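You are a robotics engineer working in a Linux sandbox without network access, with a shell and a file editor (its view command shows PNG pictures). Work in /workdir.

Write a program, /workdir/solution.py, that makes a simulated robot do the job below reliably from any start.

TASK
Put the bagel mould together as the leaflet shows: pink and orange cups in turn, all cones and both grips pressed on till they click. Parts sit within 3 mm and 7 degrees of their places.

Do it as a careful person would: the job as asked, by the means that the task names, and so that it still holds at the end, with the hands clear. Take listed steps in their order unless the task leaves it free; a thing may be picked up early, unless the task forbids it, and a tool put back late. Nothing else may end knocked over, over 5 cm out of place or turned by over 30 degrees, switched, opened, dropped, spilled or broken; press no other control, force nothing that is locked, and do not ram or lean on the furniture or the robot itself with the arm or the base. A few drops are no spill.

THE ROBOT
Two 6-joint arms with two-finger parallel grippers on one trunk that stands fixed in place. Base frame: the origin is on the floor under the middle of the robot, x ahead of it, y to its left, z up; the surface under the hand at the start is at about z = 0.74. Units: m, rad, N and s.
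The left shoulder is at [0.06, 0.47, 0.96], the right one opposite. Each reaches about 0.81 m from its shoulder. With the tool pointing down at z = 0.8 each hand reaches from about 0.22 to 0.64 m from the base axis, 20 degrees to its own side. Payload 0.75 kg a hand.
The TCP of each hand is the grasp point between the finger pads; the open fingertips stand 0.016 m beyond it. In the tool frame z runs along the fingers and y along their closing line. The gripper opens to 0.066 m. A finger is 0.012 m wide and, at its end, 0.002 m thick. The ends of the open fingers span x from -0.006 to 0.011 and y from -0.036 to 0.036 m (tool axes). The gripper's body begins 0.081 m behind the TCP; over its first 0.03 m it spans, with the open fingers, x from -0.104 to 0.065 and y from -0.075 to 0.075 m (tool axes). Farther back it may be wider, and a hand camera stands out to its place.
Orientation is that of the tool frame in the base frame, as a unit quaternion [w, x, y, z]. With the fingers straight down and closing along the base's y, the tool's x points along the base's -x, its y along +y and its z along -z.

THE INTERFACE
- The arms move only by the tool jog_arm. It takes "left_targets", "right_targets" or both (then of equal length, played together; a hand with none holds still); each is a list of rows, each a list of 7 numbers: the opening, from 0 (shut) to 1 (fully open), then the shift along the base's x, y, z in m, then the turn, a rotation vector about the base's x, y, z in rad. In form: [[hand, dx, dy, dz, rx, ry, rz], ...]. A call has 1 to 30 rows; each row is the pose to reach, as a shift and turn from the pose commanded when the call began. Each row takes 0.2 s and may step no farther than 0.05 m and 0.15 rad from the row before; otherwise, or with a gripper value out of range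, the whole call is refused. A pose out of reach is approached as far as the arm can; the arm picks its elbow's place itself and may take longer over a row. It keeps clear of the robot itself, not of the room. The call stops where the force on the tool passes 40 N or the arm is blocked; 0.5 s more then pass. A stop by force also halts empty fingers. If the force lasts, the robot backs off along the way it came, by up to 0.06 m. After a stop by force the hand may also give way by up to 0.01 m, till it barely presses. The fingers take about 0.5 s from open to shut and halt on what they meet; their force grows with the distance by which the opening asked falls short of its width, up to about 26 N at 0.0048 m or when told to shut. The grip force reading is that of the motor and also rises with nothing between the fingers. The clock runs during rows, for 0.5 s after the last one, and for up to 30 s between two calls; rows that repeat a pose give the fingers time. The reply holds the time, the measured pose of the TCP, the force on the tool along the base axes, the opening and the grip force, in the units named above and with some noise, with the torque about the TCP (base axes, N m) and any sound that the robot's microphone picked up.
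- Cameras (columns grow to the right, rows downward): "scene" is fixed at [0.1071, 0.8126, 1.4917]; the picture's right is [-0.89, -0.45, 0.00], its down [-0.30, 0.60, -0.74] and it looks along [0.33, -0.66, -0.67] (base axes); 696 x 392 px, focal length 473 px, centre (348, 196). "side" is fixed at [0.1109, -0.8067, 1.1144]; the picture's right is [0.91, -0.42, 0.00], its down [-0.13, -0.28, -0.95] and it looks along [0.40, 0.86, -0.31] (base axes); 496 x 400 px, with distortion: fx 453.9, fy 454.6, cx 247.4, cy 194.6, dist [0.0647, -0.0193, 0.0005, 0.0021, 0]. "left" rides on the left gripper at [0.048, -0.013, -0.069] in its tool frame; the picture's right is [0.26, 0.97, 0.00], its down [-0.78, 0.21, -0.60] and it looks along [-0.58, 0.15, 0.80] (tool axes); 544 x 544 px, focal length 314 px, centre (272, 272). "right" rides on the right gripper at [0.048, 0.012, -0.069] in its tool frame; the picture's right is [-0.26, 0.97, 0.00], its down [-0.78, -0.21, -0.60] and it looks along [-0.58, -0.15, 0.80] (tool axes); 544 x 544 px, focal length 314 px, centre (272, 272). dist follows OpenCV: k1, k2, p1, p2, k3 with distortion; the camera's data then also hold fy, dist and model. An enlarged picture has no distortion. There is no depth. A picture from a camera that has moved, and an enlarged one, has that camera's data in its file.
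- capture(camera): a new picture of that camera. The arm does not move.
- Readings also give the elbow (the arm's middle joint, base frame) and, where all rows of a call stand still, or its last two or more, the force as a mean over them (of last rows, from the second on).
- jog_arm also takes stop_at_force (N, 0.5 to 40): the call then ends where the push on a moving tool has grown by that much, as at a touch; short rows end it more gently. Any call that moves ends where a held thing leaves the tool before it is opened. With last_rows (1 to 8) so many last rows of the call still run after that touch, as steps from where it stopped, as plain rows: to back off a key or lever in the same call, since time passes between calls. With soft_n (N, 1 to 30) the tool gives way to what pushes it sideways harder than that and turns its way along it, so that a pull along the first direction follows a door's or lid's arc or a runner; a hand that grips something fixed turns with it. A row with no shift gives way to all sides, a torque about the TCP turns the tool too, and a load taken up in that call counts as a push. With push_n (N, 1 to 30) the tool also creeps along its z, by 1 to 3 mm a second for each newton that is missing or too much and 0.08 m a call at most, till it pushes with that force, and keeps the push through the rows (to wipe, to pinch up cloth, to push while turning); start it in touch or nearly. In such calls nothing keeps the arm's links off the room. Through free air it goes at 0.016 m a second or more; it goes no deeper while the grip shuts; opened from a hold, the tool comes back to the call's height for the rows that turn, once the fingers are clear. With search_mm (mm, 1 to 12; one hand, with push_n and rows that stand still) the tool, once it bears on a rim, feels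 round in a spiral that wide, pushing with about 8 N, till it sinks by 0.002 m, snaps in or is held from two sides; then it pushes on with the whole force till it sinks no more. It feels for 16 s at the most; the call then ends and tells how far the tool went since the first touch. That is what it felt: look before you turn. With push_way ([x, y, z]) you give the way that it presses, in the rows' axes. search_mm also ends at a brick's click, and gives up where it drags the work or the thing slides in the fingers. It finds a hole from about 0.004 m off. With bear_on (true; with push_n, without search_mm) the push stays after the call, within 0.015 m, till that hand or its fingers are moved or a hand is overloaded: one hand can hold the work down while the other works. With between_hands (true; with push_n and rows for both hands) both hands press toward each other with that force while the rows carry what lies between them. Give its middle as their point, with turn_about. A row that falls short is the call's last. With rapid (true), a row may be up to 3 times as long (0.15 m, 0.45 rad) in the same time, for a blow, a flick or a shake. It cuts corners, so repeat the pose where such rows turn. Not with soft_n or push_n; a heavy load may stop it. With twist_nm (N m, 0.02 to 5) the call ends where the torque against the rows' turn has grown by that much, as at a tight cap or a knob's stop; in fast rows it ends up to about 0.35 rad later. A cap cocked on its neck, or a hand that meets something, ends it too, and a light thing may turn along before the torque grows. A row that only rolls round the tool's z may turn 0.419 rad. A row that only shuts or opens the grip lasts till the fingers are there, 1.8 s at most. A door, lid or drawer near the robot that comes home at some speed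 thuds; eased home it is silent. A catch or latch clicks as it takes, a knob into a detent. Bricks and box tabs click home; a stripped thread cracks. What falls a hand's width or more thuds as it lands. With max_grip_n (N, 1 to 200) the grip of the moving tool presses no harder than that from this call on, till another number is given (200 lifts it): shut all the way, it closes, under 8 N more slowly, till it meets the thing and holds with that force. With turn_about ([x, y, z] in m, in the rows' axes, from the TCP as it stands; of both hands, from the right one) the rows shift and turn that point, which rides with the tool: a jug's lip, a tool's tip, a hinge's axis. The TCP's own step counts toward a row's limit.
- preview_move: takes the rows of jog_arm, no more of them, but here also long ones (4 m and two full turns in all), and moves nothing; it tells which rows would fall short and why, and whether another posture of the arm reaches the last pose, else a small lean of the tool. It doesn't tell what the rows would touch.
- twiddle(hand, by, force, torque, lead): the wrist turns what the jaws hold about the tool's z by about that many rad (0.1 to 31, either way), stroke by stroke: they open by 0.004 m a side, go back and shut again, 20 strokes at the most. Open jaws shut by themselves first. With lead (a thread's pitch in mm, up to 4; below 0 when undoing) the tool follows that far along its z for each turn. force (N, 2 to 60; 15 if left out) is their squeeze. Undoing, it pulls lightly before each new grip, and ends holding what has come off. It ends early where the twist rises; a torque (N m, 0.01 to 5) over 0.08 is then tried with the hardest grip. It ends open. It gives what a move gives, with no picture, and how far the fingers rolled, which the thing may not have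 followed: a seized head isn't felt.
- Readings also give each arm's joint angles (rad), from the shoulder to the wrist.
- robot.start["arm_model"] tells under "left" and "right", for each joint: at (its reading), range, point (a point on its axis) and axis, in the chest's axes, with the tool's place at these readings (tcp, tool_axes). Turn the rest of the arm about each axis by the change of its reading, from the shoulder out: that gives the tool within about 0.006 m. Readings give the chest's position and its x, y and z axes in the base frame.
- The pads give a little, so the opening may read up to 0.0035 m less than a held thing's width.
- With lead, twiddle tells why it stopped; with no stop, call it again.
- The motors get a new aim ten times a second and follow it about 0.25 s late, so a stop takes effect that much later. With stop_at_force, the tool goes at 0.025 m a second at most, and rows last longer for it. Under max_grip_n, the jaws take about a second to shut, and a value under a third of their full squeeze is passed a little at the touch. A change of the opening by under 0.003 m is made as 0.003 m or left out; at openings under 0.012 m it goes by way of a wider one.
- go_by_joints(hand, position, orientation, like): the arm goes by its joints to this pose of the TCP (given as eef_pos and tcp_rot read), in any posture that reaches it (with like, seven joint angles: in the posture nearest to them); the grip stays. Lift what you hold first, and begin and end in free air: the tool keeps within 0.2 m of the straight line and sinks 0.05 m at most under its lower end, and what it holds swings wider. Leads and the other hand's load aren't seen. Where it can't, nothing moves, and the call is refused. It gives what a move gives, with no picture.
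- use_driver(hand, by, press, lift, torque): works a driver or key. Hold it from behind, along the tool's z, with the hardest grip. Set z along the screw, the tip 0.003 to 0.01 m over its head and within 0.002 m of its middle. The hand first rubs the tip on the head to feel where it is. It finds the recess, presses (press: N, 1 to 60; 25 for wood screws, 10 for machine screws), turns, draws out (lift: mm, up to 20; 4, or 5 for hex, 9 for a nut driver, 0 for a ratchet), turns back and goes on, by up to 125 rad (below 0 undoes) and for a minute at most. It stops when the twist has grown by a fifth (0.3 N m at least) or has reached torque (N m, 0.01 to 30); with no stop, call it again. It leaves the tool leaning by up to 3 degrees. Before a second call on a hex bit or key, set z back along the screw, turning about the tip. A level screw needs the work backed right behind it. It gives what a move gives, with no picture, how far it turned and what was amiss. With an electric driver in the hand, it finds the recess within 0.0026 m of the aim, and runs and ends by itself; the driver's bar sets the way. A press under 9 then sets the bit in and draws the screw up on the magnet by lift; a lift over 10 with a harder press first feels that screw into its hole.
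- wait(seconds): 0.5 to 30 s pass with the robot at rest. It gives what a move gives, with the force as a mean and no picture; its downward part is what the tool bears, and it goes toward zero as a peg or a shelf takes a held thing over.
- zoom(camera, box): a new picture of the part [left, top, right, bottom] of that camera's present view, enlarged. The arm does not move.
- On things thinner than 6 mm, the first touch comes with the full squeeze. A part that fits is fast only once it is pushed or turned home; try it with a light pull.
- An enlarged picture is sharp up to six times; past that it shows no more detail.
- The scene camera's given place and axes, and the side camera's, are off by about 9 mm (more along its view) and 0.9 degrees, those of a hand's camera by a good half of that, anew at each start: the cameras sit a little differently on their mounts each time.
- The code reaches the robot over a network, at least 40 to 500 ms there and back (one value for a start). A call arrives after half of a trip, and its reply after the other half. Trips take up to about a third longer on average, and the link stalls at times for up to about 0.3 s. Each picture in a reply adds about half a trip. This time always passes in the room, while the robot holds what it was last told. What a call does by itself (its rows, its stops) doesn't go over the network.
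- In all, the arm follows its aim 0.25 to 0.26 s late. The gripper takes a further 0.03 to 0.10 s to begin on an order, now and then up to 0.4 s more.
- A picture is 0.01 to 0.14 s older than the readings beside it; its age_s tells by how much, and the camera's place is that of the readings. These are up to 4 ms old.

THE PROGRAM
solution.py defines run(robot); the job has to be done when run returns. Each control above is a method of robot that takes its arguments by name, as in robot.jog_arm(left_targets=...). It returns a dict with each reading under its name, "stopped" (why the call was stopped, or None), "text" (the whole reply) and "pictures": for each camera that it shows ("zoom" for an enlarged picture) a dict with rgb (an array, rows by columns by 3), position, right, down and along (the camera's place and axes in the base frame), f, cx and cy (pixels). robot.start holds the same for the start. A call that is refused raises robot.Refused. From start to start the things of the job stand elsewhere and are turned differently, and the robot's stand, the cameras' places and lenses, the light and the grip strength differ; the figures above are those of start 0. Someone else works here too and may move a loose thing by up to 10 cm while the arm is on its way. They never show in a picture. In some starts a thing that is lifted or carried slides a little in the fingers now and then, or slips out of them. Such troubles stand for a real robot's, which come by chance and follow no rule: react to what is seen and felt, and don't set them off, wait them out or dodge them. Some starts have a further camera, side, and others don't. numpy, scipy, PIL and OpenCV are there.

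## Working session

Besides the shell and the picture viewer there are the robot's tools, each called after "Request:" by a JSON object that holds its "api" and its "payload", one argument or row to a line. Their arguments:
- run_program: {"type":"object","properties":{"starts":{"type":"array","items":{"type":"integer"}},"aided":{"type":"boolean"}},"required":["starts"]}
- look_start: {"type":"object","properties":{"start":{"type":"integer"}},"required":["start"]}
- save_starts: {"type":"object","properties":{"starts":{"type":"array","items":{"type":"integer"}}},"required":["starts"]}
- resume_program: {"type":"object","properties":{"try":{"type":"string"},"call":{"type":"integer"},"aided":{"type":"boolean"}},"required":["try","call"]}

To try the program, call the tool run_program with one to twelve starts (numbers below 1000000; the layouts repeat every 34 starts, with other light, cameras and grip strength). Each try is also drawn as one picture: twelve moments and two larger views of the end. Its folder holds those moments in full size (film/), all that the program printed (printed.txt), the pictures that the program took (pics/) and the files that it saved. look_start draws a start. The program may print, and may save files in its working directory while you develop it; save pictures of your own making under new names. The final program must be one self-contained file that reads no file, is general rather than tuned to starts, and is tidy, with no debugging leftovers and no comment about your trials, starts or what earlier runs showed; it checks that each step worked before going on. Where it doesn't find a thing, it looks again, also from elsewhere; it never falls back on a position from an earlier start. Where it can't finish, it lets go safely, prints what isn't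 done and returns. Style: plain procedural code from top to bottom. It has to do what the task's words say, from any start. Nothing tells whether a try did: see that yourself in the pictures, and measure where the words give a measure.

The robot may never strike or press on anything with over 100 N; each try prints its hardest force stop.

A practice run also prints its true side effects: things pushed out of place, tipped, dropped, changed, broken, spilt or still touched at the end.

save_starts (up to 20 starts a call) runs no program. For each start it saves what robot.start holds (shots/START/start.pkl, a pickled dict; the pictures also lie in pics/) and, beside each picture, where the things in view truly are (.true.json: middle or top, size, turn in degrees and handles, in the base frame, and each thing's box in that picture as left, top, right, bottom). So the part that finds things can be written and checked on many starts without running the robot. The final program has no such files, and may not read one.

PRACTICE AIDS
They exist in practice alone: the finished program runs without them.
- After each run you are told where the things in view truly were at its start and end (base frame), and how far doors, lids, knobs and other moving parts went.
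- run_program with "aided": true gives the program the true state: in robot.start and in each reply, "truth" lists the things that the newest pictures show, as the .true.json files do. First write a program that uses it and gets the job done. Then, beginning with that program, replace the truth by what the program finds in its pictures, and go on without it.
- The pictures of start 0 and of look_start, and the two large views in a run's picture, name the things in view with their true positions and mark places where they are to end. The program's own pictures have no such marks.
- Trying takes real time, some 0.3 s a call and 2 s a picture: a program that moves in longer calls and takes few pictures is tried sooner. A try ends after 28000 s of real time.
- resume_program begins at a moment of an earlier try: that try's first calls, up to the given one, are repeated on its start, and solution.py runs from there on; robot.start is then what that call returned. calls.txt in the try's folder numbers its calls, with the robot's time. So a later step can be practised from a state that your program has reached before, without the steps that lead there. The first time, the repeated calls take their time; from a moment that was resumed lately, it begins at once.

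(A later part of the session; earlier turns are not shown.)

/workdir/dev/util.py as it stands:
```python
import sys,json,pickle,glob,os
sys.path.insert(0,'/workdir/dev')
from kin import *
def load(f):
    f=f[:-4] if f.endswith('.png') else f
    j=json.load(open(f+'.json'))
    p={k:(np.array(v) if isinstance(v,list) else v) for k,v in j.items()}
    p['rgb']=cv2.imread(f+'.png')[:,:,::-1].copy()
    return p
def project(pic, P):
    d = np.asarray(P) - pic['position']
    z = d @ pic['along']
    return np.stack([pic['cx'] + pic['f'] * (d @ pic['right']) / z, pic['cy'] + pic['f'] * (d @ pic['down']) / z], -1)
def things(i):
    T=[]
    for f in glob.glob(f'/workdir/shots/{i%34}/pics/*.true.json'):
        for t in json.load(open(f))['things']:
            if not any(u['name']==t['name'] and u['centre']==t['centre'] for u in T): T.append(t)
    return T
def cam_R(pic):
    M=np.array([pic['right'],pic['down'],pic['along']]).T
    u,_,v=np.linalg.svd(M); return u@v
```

```bash
cd /workdir/dev; cat p4_plan.py; cat p5_job.py; cat notes.py
```

```text
# ---------------------------------------------------------------- keeping clear

BODY = np.array([(x, y, -0.075) for x in (-0.022, 0.022) for y in np.linspace(-0.075, 0.075, 11)]
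                + [(x, y, z) for y in (-0.026, -0.009, 0.009, 0.026)
                   for x, z in ((0.038, -0.07), (0.055, -0.071), (0.066, -0.083), (0.066, -0.11), (-0.04, -0.08), (-0.06, -0.082),
                                (-0.08, -0.086), (-0.107, -0.096), (-0.107, -0.135))]
                + list(lathe((0.05, -0.15), (0.05, -0.22))[::5]))
FINGER = np.vstack([np.linspace(tip, root, 8) for tip, root in (
    ((0.005, 0, 0), (0.02, 0.005, -0.065)), ((0.005, 0.002, 0), (0.02, 0.028, -0.065)),
    ((-0.005, 0, 0), (-0.032, 0.005, -0.065)), ((-0.005, 0.002, 0), (-0.032, 0.028, -0.065)))]) + TIP
TRAVEL_HEIGHT = TABLE + 0.052


def finger_points(gap):
    finger = FINGER + [0.0, gap / 2, 0.0]
    return np.vstack([finger, finger * [1, -1, 1]])


def disc(radius):
    return cv2.getStructuringElement(cv2.MORPH_ELLIPSE, (2 * int(round(radius / CELL)) + 1,) * 2)


def heights(skip=(), margin=0.004):
    """The height of everything on the table, but for the things to skip."""
    tops = np.full(GRID.shape[:2], TABLE, np.float32)
    things = [world["frame"]] + world["parts"] + placed_parts()
    pieces = [piece @ thing["pose"][1].T + thing["pose"][0] for thing in things if not any(thing is other for other in skip)
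              for piece in solids(thing)]
    for piece in sorted(pieces, key=lambda piece: piece[:, 2].max()):
        cv2.fillConvexPoly(tops, cv2.convexHull(np.round(cell_of(piece)).astype(np.int32)), float(piece[:, 2].max()))
    return np.maximum(cv2.dilate(tops, disc(margin)), world["room"])


def height_under(tops, points):
    cells = np.clip(np.round(cell_of(points)).astype(int), 0, [tops.shape[1] - 1, tops.shape[0] - 1])
    return tops[cells[..., 1], cells[..., 0]]


def clearance(tops, pose, points):
    placed = points @ pose[1].T + pose[0]
    return (placed[:, 2] - height_under(tops, placed)).min()


def folds_in(q):
    """Whether the bracket on the hand would come near the forearm."""
    bracket = about_y(q[4]) @ about_z(q[5]) @ np.array([[-0.107, -0.107], [-0.024, 0.024], [0.062, 0.062]])
    return bool(((bracket[2] < 0.03) & (length(bracket[:2].T) < 0.05)).any())


def strain(q):
    """How near a posture is to the ends of the joints' ranges."""
    ease = np.minimum(q - JOINT_LOW, JOINT_HIGH - q) / [0.1, 0.15, 0.35, 1.2, 0.4, 0.3]
    return (np.maximum(1 - ease, 0) ** 2).sum()


def posture(hand, pose, gap, tops, room=0.0):
    """The readings for a tool pose, or None if it is out of reach or touches something."""
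    q = joints_for(hand, *pose)
    if q is None or folds_in(q + arms[hand]["offsets"]):
        return None
    return q if min(clearance(tops, pose, finger_points(gap)), clearance(tops, pose, BODY) - 0.008) > room else None


def moving_points(hand):
    arm = arms[hand]
    points = [finger_points(max(arm["gap"], arm["opening"])), BODY]
    if arm["held"] is not None:
        points += [piece[::4] @ arm["hold"][1].T + arm["hold"][0] for piece in solids(arm["held"])]
    return np.vstack(points)


def raised(hand, q, points):
    """The posture straight above this one in which the hand and its load clear all parts."""
    place, axes = tool_pose(hand, q)
    lift = TRAVEL_HEIGHT - (points @ axes[2] + place[2]).min()
    above = joints_for(hand, place + lift * UP, axes, slack=0.2) if lift > 0.002 else q
    return q - [0, lift / 0.5, 0, 0, 0, 0] if above is None else above


def park_joints(hand):
    return np.array([0.0, -0.2, 1.95, 0.0, 1.35, 0.0])


def travel(hand, goal):
    """Up, across and down to a posture, with the other arm out of the way."""
    other = OTHER[hand]
    if abs(arms[other]["q"] - park_joints(other)).max() > 0.1 and not cross(other, park_joints(other)):
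        return False
    return cross(hand, goal)


def cross(hand, goal):
    points, tops = moving_points(hand), np.maximum(heights(margin=0.01), TRAVEL_HEIGHT - 0.018)
    start, end = raised(hand, arms[hand]["q"], points), raised(hand, goal, points)

    def headroom(path):
        return min(-1.0 if folds_in(q) else clearance(tops, tool_pose(hand, q), points)
                   for a, b in zip(path, path[1:]) for q in np.linspace(a, b, int(abs(b - a).max() / 0.05) + 3)[1:-1])

    paths = [[start, end]]
    for lift in (0.05, 0.12, 0.25, 0.45):
        over = np.array([0, -lift, 0, 0, 0, 0])
        bend = np.array([0, -lift, lift, 0, -lift, 0])
        paths += [[start, (start + end) / 2 + over, end], [start, 0.85 * start + 0.15 * end + over, 0.15 * start + 0.85 * end + over, end],
                  [start, start + over + bend * [0, 1, 1, 0, 0.3, 0], end + over + bend * [0, 1, 1, 0, 0.3, 0], end]]
    path = next((path for path in paths if headroom(path) > 0.008), None) or max(paths, key=headroom)
    path = [arms[hand]["q"]] + path + [goal]
    return drive(hand, [b for a, b in zip(path, path[1:]) if abs(b - a).max() > 1e-6] or [goal])


# ---------------------------------------------------------------- looking

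def viewing_pose(hand, point, heading, lean, distance, tilt=0.36):
    """The tool pose whose camera has the point just beyond the fingertips, at this distance."""
    axes = tool_axes(heading, lean)
    ray = np.array([-np.sin(tilt), -0.1 * SIDE[hand], np.cos(tilt)])
    return point - axes @ (MOUNT_PLACE[hand] + distance * ray), axes


def overviews(hand):
    """Pictures down on this arm's half of the table, from the outside in."""
    views, s = [], SIDE[hand]
    arms[hand]["opening"] = FULL_GAP
    for x, y, heading, lean in ((0.46, 0.40, -1.57, 0.6), (0.46, 0.47, 1.57, 0.6), (0.47, 0.15, 1.57, 0.6), (0.42, 0.12, -0.1, 0.8)):
        axes = tool_axes(s * heading, lean)
        q = joints_for(hand, np.array([x, -s * y, 1.15]) - axes @ MOUNT_PLACE[hand], axes, slack=0.1)
        if q is not None and travel(hand, q):
            views.append(take_view(hand))
    return views


def frame_views(hand, count):
    """Pictures of the frame with the wrist turned in ways that differ as much as can be."""
    centre, tops = world["frame"]["pose"][0], np.maximum(heights(margin=0.02), TABLE + 0.05)
    toward, postures = about_z(bearing(centre - shoulder(hand)))[:, 0], []
    for heading in ROUND[::2]:
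        for lean in (-0.3, -0.05, 0.2, 0.45, 0.7):
            poses = [viewing_pose(hand, centre - back * toward, heading, lean, distance, 0.28)
                     for back in (0.0, 0.05) for distance in (0.22, 0.27)]
            postures += [q for q in (posture(hand, pose, FULL_GAP, tops, 0.015) for pose in poses) if q is not None][:1]
    chosen = []
    for _ in range(min(count, len(postures))):
        chosen.append(max(postures, key=lambda q: min([length((q - other) * [1, 1, 1, 1, 1.5, 0.4]) for other in chosen] + [9.0]) - 0.3 * strain(q)))
    chosen.sort(key=lambda q: -(q[3] + q[5]) * np.sign(arms[hand]["q"][5]))
    return [take_view(hand) for q in chosen if travel(hand, q)]


# ---------------------------------------------------------------- planning

ROUND = np.radians(np.arange(0, 360, 15))
LEANS = (0.25, 0.0, 0.45, 0.62, -0.3, -0.55)
HOVER = 0.045
NO_WAY = {"cost": np.inf}


def cheapest(ways):
    return min(ways, key=lambda way: way["cost"], default=NO_WAY)


def upright(part):
    return part["pose"][1][2, 2] > 0.9


def styles(part):
    """The ways to hold a part: where along its axis, across what width, with which headings and lean."""
    shape, axes = SHAPE[part["kind"]], part["pose"][1]
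    if shape == "grip":
        yaw = bearing(axes[:, 0]) + np.array([0.0, np.pi])
        kinds = [(0.009, 0.02, yaw, LEANS, 0.0), (0.009, 0.06, yaw + np.pi / 2, LEANS + (0.75, -0.8), 4.0)]
    elif upright(part):
        kinds = [(0.0238, 0.058, ROUND, LEANS + (0.72,), 0.0) if shape == "cup" else (0.027, 0.0135, ROUND, LEANS, 0.0)]
    else:
        yaw = bearing(axes[:, 2])
        kinds = [(0.025, 0.0135, [yaw + np.pi], (0.5, 0.6, 0.7, 0.25, -0.3, -0.6, -0.85), 0.0),
                 (0.025, 0.0135, [yaw], (-0.7, -0.85, -0.3, 0.25, 0.5, 0.72), 0.0),
                 (0.0175, 0.035, [yaw + np.pi / 2, yaw - np.pi / 2], (0.25, 0.55, 0.73, -0.5, -0.85), 2.0)]
    return [{"along": along, "width": width, "gap": min(width + 0.022, FULL_GAP), "headings": headings, "lean": lean,
             "cost": cost + (lean - 0.2) ** 2} for along, width, headings, leans, cost in kinds for lean in leans]


def grasp_pose(part, style, heading):
    """The tool pose whose fingertips reach a little below the point that they pinch."""
    lean, axes = style["lean"], tool_axes(heading, style["lean"])
    beyond = (0.006 - 0.005 * abs(np.sin(lean))) / np.cos(lean)
    return part["pose"][0] + style["along"] * part["pose"][1][:, 2] + beyond * axes[:, 2] - axes @ TIP, axes


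def height_maps(skip=()):
    """The heights with the margin that must be kept, and with the one that is better kept."""
    return heights(skip, 0.004), heights(skip, 0.014)


def ease(hand, pose, gap, maps):
    """What it costs to come down to a tool pose."""
    q = posture(hand, pose, gap, maps[0], -0.002)
    above = None if q is None else joints_for(hand, pose[0] + HOVER * UP, pose[1], slack=0.1)
    if above is None or abs(above - q).max() > 0.5:
        return np.inf
    return strain(q) + 0.04 * abs(q - arms[hand]["q"]).max() + (posture(hand, pose, gap, maps[1], -0.002) is None)


def best_grasp(hand, part, style, maps):
    poses = [grasp_pose(part, style, heading) for heading in style["headings"]]
    return cheapest({"cost": ease(hand, pose, style["gap"], maps) + style["cost"], "hand": hand, "part": part, "style": style,
                     "pose": pose, "hold": seen_from(pose, part["pose"])} for pose in poses)


def grasps(part, maps, hands=SIDE):
    ways = [best_grasp(hand, part, style, maps) for hand in hands for style in styles(part)
            if length(middle(part)[:2] - shoulder(hand)[:2]) < 0.78]
    return sorted((way for way in ways if way["cost"] < np.inf), key=lambda way: way["cost"])


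def holding(hold, pose):
    """The tool pose that gives the held part this pose."""
    axes = pose[1] @ hold[1].T
    return pose[0] - axes @ hold[0], axes


def release_gap(grasp):
    return min(grasp["style"]["width"] + 0.012, FULL_GAP)


def best_setting(grasp, poses, maps):
    return cheapest({"cost": ease(grasp["hand"], holding(grasp["hold"], pose), release_gap(grasp), maps), "pose": pose} for pose in poses)


def seat_poses(seat):
    place, axes = seat_pose(seat)
    return [(place, axes @ about_z(spin)) for spin in ((0.0, np.pi) if seat["kind"] == "grip" else ROUND)]


def seat_maps(seat):
    return height_maps([seat["cup"]["part"]] if seat["kind"] == "cone" else [])


def standing_axes(hold):
    """How a part held like this is best stood on the table; None if it would fall over."""
    fingers = hold[1][2]
    lean = np.arccos(np.clip(-fingers[2], -1, 1))
    tilt = max(lean - (0.68 if hold[1][0, 2] > 0 else 0.82), 0.0)
    axis = np.cross(UP, fingers)
    return turn(tilt * axis / (length(axis) + 1e-9)) if tilt < 0.36 else None


def table_poses(grasp, spot, stand):
    shape = SHAPE[grasp["part"]["kind"]]
    axes = standing_axes(grasp["hold"]) if stand else grasp["part"]["pose"][1]
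    return [] if axes is None else [resting(shape, spot, about_z(spin) @ axes) for spin in ROUND]


def free_spots(part, hands, toward):
    """Bare places on the table, the handiest for these arms first."""
    bare = (world["table"] > 0) & (heights([part], 0.002) < TABLE + 0.001) & (world["reserved"] == 0)
    room = cv2.distanceTransform(bare.astype(np.uint8), cv2.DIST_L2, 5)[::10, ::10] * CELL
    spots, radius = GRID[::10, ::10], 0.033 if SHAPE[part["kind"]] != "cone" else 0.015
    cost = sum(((length(spots[..., :2] - shoulder(hand)[:2]) - 0.5) / 0.12) ** 2 for hand in hands)
    cost = cost + 25 * np.maximum(radius + 0.045 - room, 0) + 2 * length(spots[..., :2] - toward[:2])
    fits = room > radius + 0.014
    chosen = []
    for spot in spots[fits][np.argsort(cost[fits])]:
        if len(chosen) < 10 and all(length(spot - other) > 0.035 for other in chosen):
            chosen.append(spot)
    return chosen


def plan_mount(part, seat, maps, at_seat, hands=SIDE):
    """The best way to take a part straight to its seat."""
    if not upright(part):
        return NO_WAY
    ways = []
    for grasp in grasps(part, maps, hands):
        key = grasp["hand"], grasp["style"]["lean"], grasp["style"]["width"]
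        if key not in at_seat:
            at_seat[key] = best_setting(grasp, seat_poses(seat), at_seat["maps"])["cost"]
        ways.append(dict(grasp, cost=grasp["cost"] + at_seat[key], spot=None))
    return cheapest(ways)


def plan_move(part, stand, takers, toward, worth):
    """The best way to move a part on the table; worth(part, maps) is what remains to do from there."""
    maps, ways = height_maps([part]), []
    options = [grasp for grasp in grasps(part, maps) if not stand or standing_axes(grasp["hold"]) is not None]
    for hand in SIDE:
        for spot in free_spots(part, [hand] + takers, toward):
            for grasp in [grasp for grasp in options if grasp["hand"] == hand][:3]:
                poses = table_poses(grasp, spot, stand)
                tilt = np.arccos(min(poses[0][1][2, 2], 1.0)) if stand else 0.0
                for choice in [poses] if stand and part["kind"] != "grip" else [[pose] for pose in poses[::2]]:
                    setting = best_setting(grasp, choice, maps)
                    ways.append(dict(grasp, cost=grasp["cost"] + setting["cost"] + 4 * tilt, spot=spot, stand=stand, goal=setting["pose"]))
    best, known = NO_WAY, {}
    for way in sorted(ways, key=lambda way: way["cost"]):
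        if way["cost"] >= best["cost"]:
            break
        axes = np.eye(3) if stand and part["kind"] != "grip" else way["goal"][1]
        key = tuple(np.round(np.r_[way["spot"], axes.ravel()], 2))
        if key not in known:
            known[key] = worth(dict(part, pose=resting(SHAPE[part["kind"]], way["spot"], axes)), maps)
        best = cheapest([best, dict(way, cost=way["cost"] + known[key])])
    return best


def plan_step(seat, parts):
    """The next thing to do toward filling a seat: mount a part, stand it where it can be mounted, or turn it first."""
    at_seat, place = {"maps": seat_maps(seat)}, seat_pose(seat)[0]
    parts = sorted(parts, key=lambda part: length(middle(part) - place) - upright(part))
    direct = cheapest(plan_mount(part, seat, height_maps([part]), at_seat) for part in parts)
    if direct["cost"] < 2.5:
        return direct
    taker = min(SIDE, key=lambda hand: length(place - shoulder(hand)))

    def to_mount(part, maps):
        return plan_mount(part, seat, maps, at_seat)["cost"]

    def to_stand(part, maps):
        return cheapest(grasp for grasp in grasps(part, maps) if standing_axes(grasp["hold"]) is not None)["cost"]

    for part in parts:
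        way = plan_move(part, True, [taker], place, to_mount)
        if min(way["cost"], direct["cost"]) < np.inf:
            return direct if direct["cost"] < way["cost"] + 1.5 else way
    for part in parts:
        way = plan_move(part, upright(part), [], place, to_stand)
        if way["cost"] < np.inf:
            return way
    return NO_WAY


# ---------------------------------------------------------------- handling parts

SQUEEZE = {"cup": 12, "cone": 200, "grip": 200}


def lifted(pose, height):
    return pose[0] + height * UP, pose[1]


def hover(hand, pose):
    """Goes to the place above a tool pose and takes a picture there."""
    q = joints_for(hand, *lifted(pose, HOVER), slack=0.12)
    return take_view(hand) if q is not None and travel(hand, q) else None


def rise(hand, height=HOVER):
    pose = tool_pose(hand)
    if not reach(hand, [lifted(pose, height / 3), lifted(pose, height)]):
        drive(hand, [arms[hand]["q"] - [0, height / 0.5, 0, 0, 0, 0]], 0.6)


def still_held(hand):
    arm = arms[hand]
    if arm["held"] is not None and arm["gap"] < 0.004:
        note("lost", arm["gap"])
        arm["held"] = None
    return arm["held"] is not None


def take(grasp):
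    """Looks closely at a part and picks it up. False if it is not as expected, or not in the fingers."""
    hand, part, style = grasp["hand"], grasp["part"], grasp["style"]
    arm, before = arms[hand], dict(part)
    arm["opening"] = style["gap"]
    view = hover(hand, grasp["pose"])
    if view is None:
        return False
    note_parts(view, part)
    if part["view"] != view["number"]:
        note("not seen")
        forget(part)
        return False
    note("seen", (middle(part) - middle(before)) * 1000, part["merit"])
    alike = [dict(other, headings=[heading for heading in other["headings"] if abs(wrap(heading - bearing(grasp["pose"][1][:, 1]) + np.pi / 2)) < 0.2])
             for other in styles(part) if all(other[key] == style[key] for key in ("along", "width", "lean"))]
    maps = height_maps([part])
    fresh = cheapest(best_grasp(hand, part, other, maps) for other in alike)
    if fresh["cost"] == np.inf or part["kind"] != before["kind"] or part["pose"][1][:, 2] @ before["pose"][1][:, 2] < 0.9:
        note("changed")
        return False
    pose = fresh["pose"]
    if not (reach(hand, [lifted(pose, 0.017)]) and settle(hand, *lifted(pose, 0.017), 0.001) and reach(hand, [pose])):
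        rise(hand)
        return False
    miss = pose_miss(tool_pose(hand), pose)
    note("down", miss * 1000, link["reply"][hand + "_force"])
    if -miss[2] < 0.005:
        set_gap(hand, 0.0, max_grip_n=SQUEEZE[SHAPE[part["kind"]]])
    note("gap", arm["gap"] * 1000, link["reply"][hand + "_grasp_force"])
    if -miss[2] >= 0.005 or not -0.007 < arm["gap"] - style["width"] < 0.003:
        set_gap(hand, style["gap"])
        rise(hand)
        part["merit"] = 0.0
        return False
    forget(part)
    slid = miss[:3] @ pose[1] * [1, 0, 1]
    arm["held"], arm["hold"], arm["grasp"] = part, (fresh["hold"][0] + slid, fresh["hold"][1]), fresh
    rise(hand)
    return still_held(hand)


def let_go(hand):
    """Opens the fingers a little and leaves upward. Returns the part, with the pose in which it was left."""
    arm = arms[hand]
    part, arm["held"] = arm["held"], None
    part["pose"] = carried(tool_pose(hand), arm["hold"])
    set_gap(hand, release_gap(arm["grasp"]))
    jog(hand, [np.zeros(6)])
    rise(hand)
    return part


def held_grasp(hand):
    return dict(arms[hand]["grasp"], hold=arms[hand]["hold"])


def put_down(hand, way):
    """Sets the held part on the table as planned, or else on any free place."""
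    arm, maps = arms[hand], height_maps()
    part = arm["held"]
    track_hold(take_view(hand))
    for _ in range(3):
        grasp = held_grasp(hand)
        choices = [table_poses(grasp, spot, stand) for stand in (True, False) for spot in free_spots(part, [hand], tool_pose(hand)[0])]
        if way["spot"] is not None:
            choices.insert(0, table_poses(grasp, way["spot"], True) if way["stand"] and part["kind"] != "grip" else [way["goal"]])
        setting = next((s for s in (best_setting(grasp, poses, maps) for poses in choices) if s["cost"] < np.inf), None)
        view = setting and hover(hand, holding(arm["hold"], setting["pose"]))
        if not still_held(hand):
            return
        if view:
            track_hold(view)
            pose = holding(arm["hold"], setting["pose"])
            if reach(hand, [lifted(pose, 0.008), lifted(pose, -0.001)], 0.4):
                break
            rise(hand)
    note("put", pose_miss(tool_pose(hand), pose) * 1000, link["reply"][hand + "_force"])
    if still_held(hand):
        let_go(hand)
        if way.get("stand") and part["kind"] == "cone":
            part["pose"] = resting("cone", part["pose"][0], np.eye(3))
        world["parts"].append(dict(part, merit=1.0))


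def clicked():
    return "click" in link["reply"]["text"]


def sight_seat(view, seat):
    """Measures the seat, and the part in the fingers, in one picture."""
    if seat["kind"] != "cone":
        return track_hold(view) and track_frame(view, seat_pose(seat)[0])
    if not track_hold(view):
        return False
    track_frame(view, seat_pose(seat)[0])
    cup = seat["cup"]["part"]
    others = [part for part in placed_parts() if part is not cup]
    fit = fit_part(view, "cup", cup["pose"], [0.003, 0.003, 0.0015, 0.005, 0.005, 1e-4], 0.005, things_mask(view, others + in_hand(view), 3))
    note("cup", fit["x"] * 1000, fit["share"], fit["sight"])
    if fit["share"] < 0.45:
        return False
    cup["pose"] = fit["pose"]
    seat["place"] = seen_from(world["frame"]["pose"], carried(fit["pose"], (CUP_FLOOR * UP, np.eye(3))))[0]
    return True


def mount(hand, seat):
    """Brings the held part to its seat and, but for a cup, presses it on till it clicks."""
    arm, shape = arms[hand], SHAPE[seat["kind"]]
    setting = best_setting(held_grasp(hand), seat_poses(seat), seat_maps(seat))
    if setting["cost"] == np.inf:
        return False
    spun = world["frame"]["pose"][1].T @ setting["pose"][1]

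    def goal(height):
        return lifted(holding(arm["hold"], (seat_pose(seat)[0], world["frame"]["pose"][1] @ spun)), height)

    for attempt in range(4):
        view = hover(hand, goal(0.0))
        if view is None or not still_held(hand) or not sight_seat(view, seat):
            return False
        if not reach(hand, [goal(0.016)]) or not still_held(hand):
            return False
        sight_seat(take_view(hand), seat)
        if not settle(hand, *goal(0.013), 0.0006, arm["hold"][0]):
            continue
        heard = False
        for height in (0.008, 0.003, 0.0) if shape != "cup" else (0.007, 0.0):
            reach(hand, [goal(height)], 0.3)
            heard |= clicked()
            note("in", height, pose_miss(tool_pose(hand), goal(0.0)) * 1000, link["reply"][hand + "_force"], heard)
            if tool_pose(hand)[0][2] - goal(height)[0][2] > 0.004:
                break
        if tool_pose(hand)[0][2] - goal(0.0)[0][2] < 0.006:
            for _ in range(0 if shape == "cup" else 6):
                if heard or not lean_on(hand, 5.0):
                    heard |= clicked()
                    break
                heard |= clicked()
                note("press", pose_miss(tool_pose(hand), goal(0.0)) * 1000, link["reply"][hand + "_force"], heard)
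            take_view(hand)
            if (heard or shape == "cup") and still_held(hand):
                drive(hand, [arm["q"] - [0, 0.0002, 0, 0, 0, 0]])
                seat["part"] = let_go(hand)
                seat["part"]["pose"] = seat_pose(seat)
                take_view(hand)
                return True
        rise(hand)
    return False


# ---------------------------------------------------------------- the job

def get_ready(robot):
    link["robot"] = robot
    world.update(parts=[], seats=[], frame={"kind": "frame", "pose": (np.array([0.5, 0.0, TABLE + PLATE]), np.eye(3))},
                 room=np.full(GRID.shape[:2], TABLE, np.float32), reserved=np.zeros(GRID.shape[:2], np.uint8))
    for hand in SIDE:
        arms[hand] = {"offsets": np.zeros(6), "base": np.zeros(3), "camera": (MOUNT_PLACE[hand], MOUNT_AXES[hand]),
                      "opening": FULL_GAP, "held": None}
    take_readings(robot.start)
    for arm in arms.values():
        arm["aim"] = arm["q"]


def calibrate():
    """Surveys the table, and calibrates both arms against the frame. False if the frame is not found."""
    views, sightings = [], []
    for hand in ("right", "left"):
        views += overviews(hand)
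        note("fingers", calibrate_camera([view for view in views if view["hand"] == hand]))
    for view in views:
        sighted = spot_frame(view)
        if sighted is not None:
            sightings.append((view, sighted))
            world["frame"]["pose"] = level_pose(carried(camera_pose(view), sighted))
    if not sightings:
        return False
    note("calibration", calibrate_arms(sightings))
    map_room(views)
    closer = []
    for hand in ("left", "right"):
        for view in frame_views(hand, 4):
            sighted = sight_frame(view, world["frame"]["pose"], 0.38) or spot_frame(view)
            sightings += [] if sighted is None else [(view, sighted)]
            closer.append(view)
    note("calibration", calibrate_arms(sightings), len(closer), world["frame"]["pose"][0] * 1000)
    map_room(views)
    for view in views + closer:
        note_parts(view)
    return True


def lay_out_seats():
    """The seats in the leaflet's order; the row nearer the robot is pink, orange, pink."""
    axes = world["frame"]["pose"][1]
    holes = sorted(HOLES, key=lambda hole: -(axes @ hole)[0])
    cups = [{"kind": "pink" if ((axes @ (hole * [0, 1, 0]))[0] < 0) == (hole[0] != 0) else "orange", "place": hole - FLANGE * UP,
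             "axes": np.eye(3), "part": None} for hole in holes]
    cones = [{"kind": "cone", "place": cup["place"] + CUP_FLOOR * UP, "axes": np.eye(3), "part": None, "cup": cup} for cup in cups]
    grips = [{"kind": "grip", "place": rib, "axes": about_z(np.pi / 2), "part": None} for rib in RIBS]
    world["seats"] = sorted(cups, key=lambda cup: cup["kind"] != "pink") + cones + grips


def survey():
    """Looks over the whole table again."""
    note("survey")
    for hand in ("right", "left"):
        for view in overviews(hand):
            note_parts(view)


def fill(seat):
    for _ in range(8):
        spare = COUNT[seat["kind"]] - sum(part["kind"] == seat["kind"] for part in placed_parts())
        parts = sorted((part for part in world["parts"] if part["kind"] == seat["kind"]), key=lambda part: -part["merit"])[:spare]
        way = plan_step(seat, parts)
        if way["cost"] == np.inf:
            survey()
            continue
        note("PLAN", seat["kind"], way["hand"], middle(way["part"])[:2] * 1000, way["style"]["lean"], way["style"]["width"] * 1000, way["cost"],
             "to", seat_pose(seat)[0][:2] * 1000 if way["spot"] is None else way["spot"] * 1000)
        if not take(way):
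            continue
        if way["spot"] is None and mount(way["hand"], seat):
            return
        if still_held(way["hand"]):
            put_down(way["hand"], way)


def run(robot):
    get_ready(robot)
    if not calibrate():
        print("Not done: the mould's frame was not found.")
        return
    lay_out_seats()
    for seat in chosen_seats():
        if seat["kind"] != "cone" or seat["cup"]["part"] is not None:
            fill(seat)
    for hand in SIDE:
        cross(hand, park_joints(hand))
    print("Not done:", [seat["kind"] for seat in world["seats"] if seat["part"] is None])
import time as _tt
_NOTES = None
def note(*a):
    global _NOTES
    if _NOTES is None: _NOTES = open('notes.txt', 'w')
    def f(x):
        if isinstance(x, (str, bool, np.bool_, int)) or x is None: return str(x)
        x = np.asarray(x, float)
        return ('%.2f' % x) if x.ndim == 0 else '[' + ' '.join('%.1f' % v for v in x.ravel()) + ']'
    _NOTES.write('%d/%.0fs ' % (len(globals().get('LOG', [])), link.get('reply', {}).get('time_s', 0)) + ' '.join(f(x) for x in a) + '\n'); _NOTES.flush()
def chosen_seats(): return world['seats']
```

```bash
cd /workdir/dev; cat sim.py; cat guard.py devtools.py lab.py; ls ../runs; ls ../runs/008*| head -30
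```

```text
# a kinematic stand-in with flat rendering, to run the program's logic offline
import sys,os,pickle,time,importlib.util,numpy as np,cv2
sys.path.insert(0,'/workdir/dev')
from util import things
from scipy.spatial.transform import Rotation
def module():
    spec=importlib.util.spec_from_file_location('sol','/workdir/solution.py'); m=importlib.util.module_from_spec(spec); spec.loader.exec_module(m); return m
KIND={'pink ring cup':'pink','orange ring cup':'orange','centre cone':'cone','end grip':'grip'}
COL={'pink':(200,120,175),'orange':(200,75,30),'cone':(235,230,220),'grip':(45,150,135)}
BAND=np.array([3,21,8,3.4,4,3.5])*1e-3
def sag(q):
    u,f=.306*np.sin(q[1]+.1974),.3*np.sin(q[1]+q[2]); return np.array([0,.063*u+.038*f,.031*f,0,0.001,0])
def layout(M,i):
    T=things(i); parts=[]; f=[t for t in T if t['name']=='mould frame'][0]
    frame=(np.r_[f['centre'][:2],.756],M.about_z(np.radians(f['yaw'])))
    for t in T:
        k=KIND.get(t['name'])
        if k and not any(p['kind']==k and M.length(M.middle(p)[:2]-t['centre'][:2])<.008 for p in parts):
            R=M.about_z(np.radians(t['yaw'])+(np.pi/2 if k=='grip' else 0))@(M.LYING if k=='cone' else np.eye(3))
            parts.append(dict(kind=k,pose=M.resting(M.SHAPE[k],np.array(t['centre']),R),merit=1.,view=0))
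    lf=[t for t in T if t['name']=='leaflet']; lf=lf[0] if lf else dict(centre=[max(.77,f['centre'][0]+.23),f['centre'][1]*.5,0],yaw=-90)
    return frame,parts,(np.r_[lf['centre'][:2],.74],M.about_z(np.radians(lf['yaw'])+np.pi/2))
class Robot:
    class Refused(Exception): pass
    def __init__(s,i,M,slips=0):
        s.M=M; s.rng=np.random.default_rng(i); s.slips=slips
        s.start=pickle.load(open(f'/workdir/shots/{i%34}/start.pkl','rb')); s.r=dict(s.start); s.frame,s.parts,s.leaf=layout(M,i)
        s.q={h:np.delete(s.start[h+'_joint angles'],2) for h in M.SIDE}; s.P={h:M.forward(h,s.q[h]-sag(s.q[h])) for h in M.SIDE}
        s.off={h:s.rng.normal(size=6)*[.01,.005,.005,.03,.03,.03] for h in M.SIDE}; s.gap={h:.066 for h in M.SIDE}; s.held={h:None for h in M.SIDE}; s.n=0; s.t=0; s.sound=''; s.drag=None
    def tool(s,h): return s.M.forward(h,s.q[h]+s.off[h])
    def reply(s,stop=None):
        s.n+=1; s.t+=.8
        for h in s.q:
            s.r[h+'_joint angles']=list(np.insert(np.round(s.q[h]/.00153)*.00153,2,0)); s.r[h+'_finger_gap']=s.gap[h]
        r=dict(s.r,pictures={},text=s.sound,time_s=s.t,stopped=stop); s.sound=''; return r
    def seats(s,k):
        M=s.M; P=[h-M.FLANGE*M.UP for h in M.HOLES] if k in('pink','orange') else [h+(M.CUP_FLOOR-M.FLANGE)*M.UP for h in M.HOLES] if k=='cone' else M.RIBS
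        return [s.frame[0]+s.frame[1]@p for p in P]
    def drop(s,h):
        M=s.M; p=s.held[h][0]; s.held[h]=None; R=p['pose'][1]; near=[c for c in s.seats(p['kind']) if M.length(c[:2]-p['pose'][0][:2])<.003]
        if R[2,2]>.9:
            R=M.about_z(M.bearing(R[:,0]))
            if near: p['pose']=(near[0],R); p['in']=True; return
            p['pose']=M.resting(M.SHAPE[p['kind']],p['pose'][0],R)
        else: p['pose']=M.resting(M.SHAPE[p['kind']],M.middle(p),M.about_z(M.bearing(R[:,2]))@M.LYING if p['kind']=='cone' else np.eye(3))
    def fingers(s,h,want):
        M=s.M; T=s.tool(h)
        if s.held[h]:
            if want>s.gap[h]: s.drop(h); s.gap[h]=want
            return
        for p in s.parts:
            pl,ax=M.seen_from(T,p['pose']); P=np.vstack([np.vstack([q,(q+np.roll(q,40,0))/2,(3*q+np.roll(q,40,0))/4]) for q in M.solids(p)])@ax.T+pl-M.TIP
            if p['kind']=='grip': P=np.array([(x,y,z) for x in np.linspace(-.03,.03,31) for y in np.linspace(-.01,.01,5) for z in (0,.005,.01,.014)])@ax.T+pl-M.TIP
            P=P[(abs(P[:,0])<.006)&(P[:,2]<0)&(P[:,2]>-.03)]
            if len(P) and abs(P[:,1]).max()<s.gap[h]/2+.001 and want<np.ptp(P[:,1]):
                pl=pl-[0,(P[:,1].max()+P[:,1].min())/2,0]; s.held[h]=(p,(pl,ax)); s.gap[h]=np.ptp(P[:,1])-.001; p['in']=False; return
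        s.gap[h]=want
    def jog_arm(s,left_targets=None,right_targets=None,**k):
        M=s.M
        for h,rows in (('left',left_targets),('right',right_targets)):
            if rows is None: continue
            a=np.vstack([np.zeros(7),rows]); assert 1<=len(rows)<=30
            for u,v in zip(a,a[1:]): assert M.length(u[1:4]-v[1:4])<=.05 and M.length(M.turn_of(M.turn(u[4:])@M.turn(v[4:]).T))<=.15,(u,v)
            for row in a[1:]:
                s.t+=.2; p,R=s.P[h]; p=p+row[1:4]; R=M.turn(row[4:])@R; T0=s.tool(h)
                c=M.inverse(h,p,R); c=c+sag(c); s.q[h]=np.clip(s.q[h],c-BAND,c+BAND); s.fingers(h,row[0]*.066); T=s.tool(h)
                tip=T[0]+T[1]@M.TIP
                if not s.held[h] and tip[2]<.754:
                    for hole in M.HOLES:
                        c=s.frame[0]+s.frame[1]@hole; d=(tip-c)*[1,1,0]; play=max(.0297-np.hypot(s.gap[h]/2+.002,.005),.001)
                        if M.length((T0[0]+T0[1]@M.TIP-c)[:2])<.03 and M.length(d)>play:
                            d=d*(1-play/M.length(d)); new=(s.frame[0]+d,s.frame[1]); s.frame=new
                            for o in s.parts:
                                if o.get('in'): o['pose']=(o['pose'][0]+d,o['pose'][1])
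                if s.held[h]:
                    o,hold=s.held[h]; o['pose']=M.carried(T,hold)
                    if o['kind'] in('cone','grip') and not o.get('fast') and any(M.length(c[:2]-o['pose'][0][:2])<.002 and o['pose'][0][2]<c[2]-.002 for c in s.seats(o['kind'])): s.sound='heard: a click'; o['fast']=True
                    if s.rng.random()<s.slips and o['pose'][0][2]>.77: s.drop(h); s.gap[h]=0; s.P[h]=M.forward(h,s.q[h]-sag(s.q[h])); print('slip'); return s.reply('the held thing left')
            s.P[h]=(p,R)
        return s.reply()
    def wait(s,**k): return s.reply()
    def capture(s,camera):
        M=s.M; h=camera; s.n+=1; s.t+=.4; T=s.tool(h); cam=M.carried(T,(M.MOUNT_PLACE[h],M.MOUNT_AXES[h])); view=dict(f=313.9*2,centre=np.array([543.5,543.5])); im=np.full((1088,1088,3),(225,195,165),np.uint8)
        def poly(pose,P,col):
            pc=M.seen_from(cam,pose); L=P@pc[1].T+pc[0]
            if (L[:,2]<.005).any():
                A,B=L[L[:,2]>=.005],L[L[:,2]<.005]
                if not len(A): return
                t=((A[:,None,2]-.005)/(A[:,None,2]-B[None,:,2]))[...,None]; L=np.vstack([A,(A[:,None]*(1-t)+B[None]*t).reshape(-1,3)])
            u=(view['centre']+view['f']*L[:,:2]/L[:,2:]).astype(np.float32); ok,c=cv2.intersectConvexConvex(cv2.convexHull(u),np.float32([[-9,-9],[1100,-9],[1100,1100],[-9,1100]]))
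            if ok>0: cv2.fillConvexPoly(im,np.round(c*16).astype(np.int32),col,8,4)
        I=(np.zeros(3),np.eye(3)); green=(80,100,85); x0=min(.28,min(M.middle(p)[0] for p in layout0)-.04)
        poly(I,np.array([[x,y,.74] for x in (x0,.95) for y in (-.58,.66)]),green)
        poly(s.leaf,np.array([[x,y,z] for x,z in ((-.096,0),(.096,0),(0,.265)) for y in (-.21,.21)]),(235,235,235))
        poly(s.frame,M.slab(.1336,.0918,.004,0,-.016),(110,115,110)); poly(s.frame,M.slab(.1336,.0918,.004,0),(215,215,215))
        for g in (1,-1): poly(s.frame,np.array([[.13,.041,0],[.13,-.041,0],[.1597,.034,0],[.1597,-.034,0]])*g,(215,215,215))
        for hole in M.HOLES: poly(s.frame,M.lathe((.0293,-.001))+hole,(50,60,52))
        heldp=[x[0] for x in s.held.values() if x]
        for p in sorted(s.parts,key=lambda p:(any(p is o for o in heldp),p['kind']=='cone' and bool(p.get('in')),-M.length(M.middle(p)-cam[0]))):
            for piece in M.solids(p)[:2 if p.get('in') and p['kind'] in('pink','orange') else 3]: poly(p['pose'],piece,COL[p['kind']])
        for g in (1,-1): poly(T,(np.array([[.005,0,0],[-.005,0,0],[.005,.001,0],[.0096,.0125,-.024],[-.0172,.0033,-.036],[.015,.028,-.06],[-.025,.005,-.06],[.015,.005,-.06]])+M.TIP+[0,s.gap[h]/2,0])*[1,g,1],(40,40,42))
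        rgb=cv2.GaussianBlur(cv2.resize(im,(544,544),interpolation=cv2.INTER_AREA),(0,0),.6); R=M.carried(M.forward(h,s.q[h]),(M.MOUNT_PLACE[h],M.MOUNT_AXES[h]))
        cv2.imwrite(f'{s.n:03d}_{h}.jpg',rgb[:,:,::-1])
        return dict(stopped=None,text='',pictures={h:dict(rgb=rgb,position=R[0],right=R[1][:,0],down=R[1][:,1],along=R[1][:,2],f=313.9,cx=272,cy=272)})
if __name__=='__main__':
    for i in sys.argv[1:]:
        d=f'/tmp/mock/{i}'; os.system(f'rm -rf {d}'); os.makedirs(d); os.chdir(d); M=module(); r=Robot(int(i),M,float(os.environ.get('SLIP',0))); layout0=[dict(p) for p in r.parts]; t=time.time(); M.run(r)
        print(i,'calls',r.n,'sim',round(r.t),'in',sum(bool(p.get('in')) for p in r.parts),'fast',sum(bool(p.get('fast')) for p in r.parts),'of',len(r.parts))
import faulthandler as _fh, sys as _sys
_fh.dump_traceback_later(LIMIT_S, exit=True, file=open('hang.txt', 'w'))
import pickle as _pk, time as _tm
LOG = []
class _Spy:
    def __init__(self, robot):
        self._r = robot; self.start = robot.start; self.Refused = robot.Refused; self.n = 0
    def __getattr__(self, name):
        f = getattr(self._r, name)
        def g(**kw):
            t = _tm.time(); r = f(**kw); self.n += 1
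            e = {k: v for k, v in r.items() if k != 'pictures'}
            e['pictures'] = {c: {k: v for k, v in p.items() if k != 'rgb'} for c, p in r['pictures'].items()}
            e['real'] = _tm.time() - t
            LOG.append((name, kw, e))
            return r
        return g
_run = run
def run(robot):
    t = _tm.time(); spy = _Spy(robot)
    try:
        _run(spy)
    finally:
        _pk.dump(LOG, open('log.pkl', 'wb'))
        print('real', round(_tm.time() - t), 'in calls', round(sum(e[2]['real'] for e in LOG)), 'calls', len(LOG), 'cpu', round(_tm.process_time()))
# loads the solution's parts and a run's log for offline work
import sys,os,glob,pickle,json,time
sys.path.insert(0,'/workdir/dev')
for _f in ('p1_arm','p2_see','p3_find','p4_plan','p5_job'):
    if os.path.exists(f'/workdir/dev/{_f}.py'): exec(compile(open(f'/workdir/dev/{_f}.py').read(),_f,'exec'))
from util import load,things
from mont import mont
np.set_printoptions(linewidth=200,suppress=True)
def fresh():
    world.clear()
    for h in SIDE: arms[h]=dict(offsets=np.zeros(6),base=np.zeros(3),camera=(MOUNT_PLACE[h],MOUNT_AXES[h]),mount=(MOUNT_PLACE[h],MOUNT_AXES[h]),opening=FULL_GAP,held=None)
def run_views(folder):
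    L=pickle.load(open(f'/workdir/runs/{folder}/log.pkl','rb')); fs=[f for f in sorted(glob.glob(f'/workdir/runs/{folder}/pics/*.png'),key=lambda f:int(os.path.basename(f).split('_')[0])) if not os.path.basename(f).startswith('000')]
    out=[]
    for i,(name,kw,r) in enumerate(L):
        if name in('zoom','capture'):
            f=fs[len(out)]; v=as_view(kw['camera'],load(f)); v.update(file=f,kind=name,call=i); out.append(v)
        else: take_readings(r)
    return out
def draw(view,pose,outline,im=None,col=(0,0,255),k=1):
    im=cv2.resize(view['rgb'][:,:,::-1],None,fx=k,fy=k,interpolation=cv2.INTER_CUBIC) if im is None else im
    L=silhouette(view,pose,outline) if isinstance(outline,list) else outline
    s,n=line_normals(view,pose,L)
    for u,m in zip((s+.5)*k-.5,n):
        if abs(u).max()<5000: cv2.line(im,tuple(np.round(u*16).astype(int)),tuple(np.round((u+2*m)*16).astype(int)),col,1,cv2.LINE_AA,4)
    return im
003_start0
004_start0
005_start12
005_start24
005_start6
006_start0
006_start12
006_start27
006_start6
007_start0
007_start10
007_start12
007_start14
007_start18
007_start25
007_start27
007_start3
007_start30
007_start6
008_start12
008_start3
../runs/008_start12:
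calls.txt
film
film.png
hang.txt
log.pkl
pics
printed.txt
solution.py
steps.pkl

../runs/008_start3:
calls.txt
film
film.png
hang.txt
log.pkl
pics
printed.txt
solution.py
steps.pkl
```

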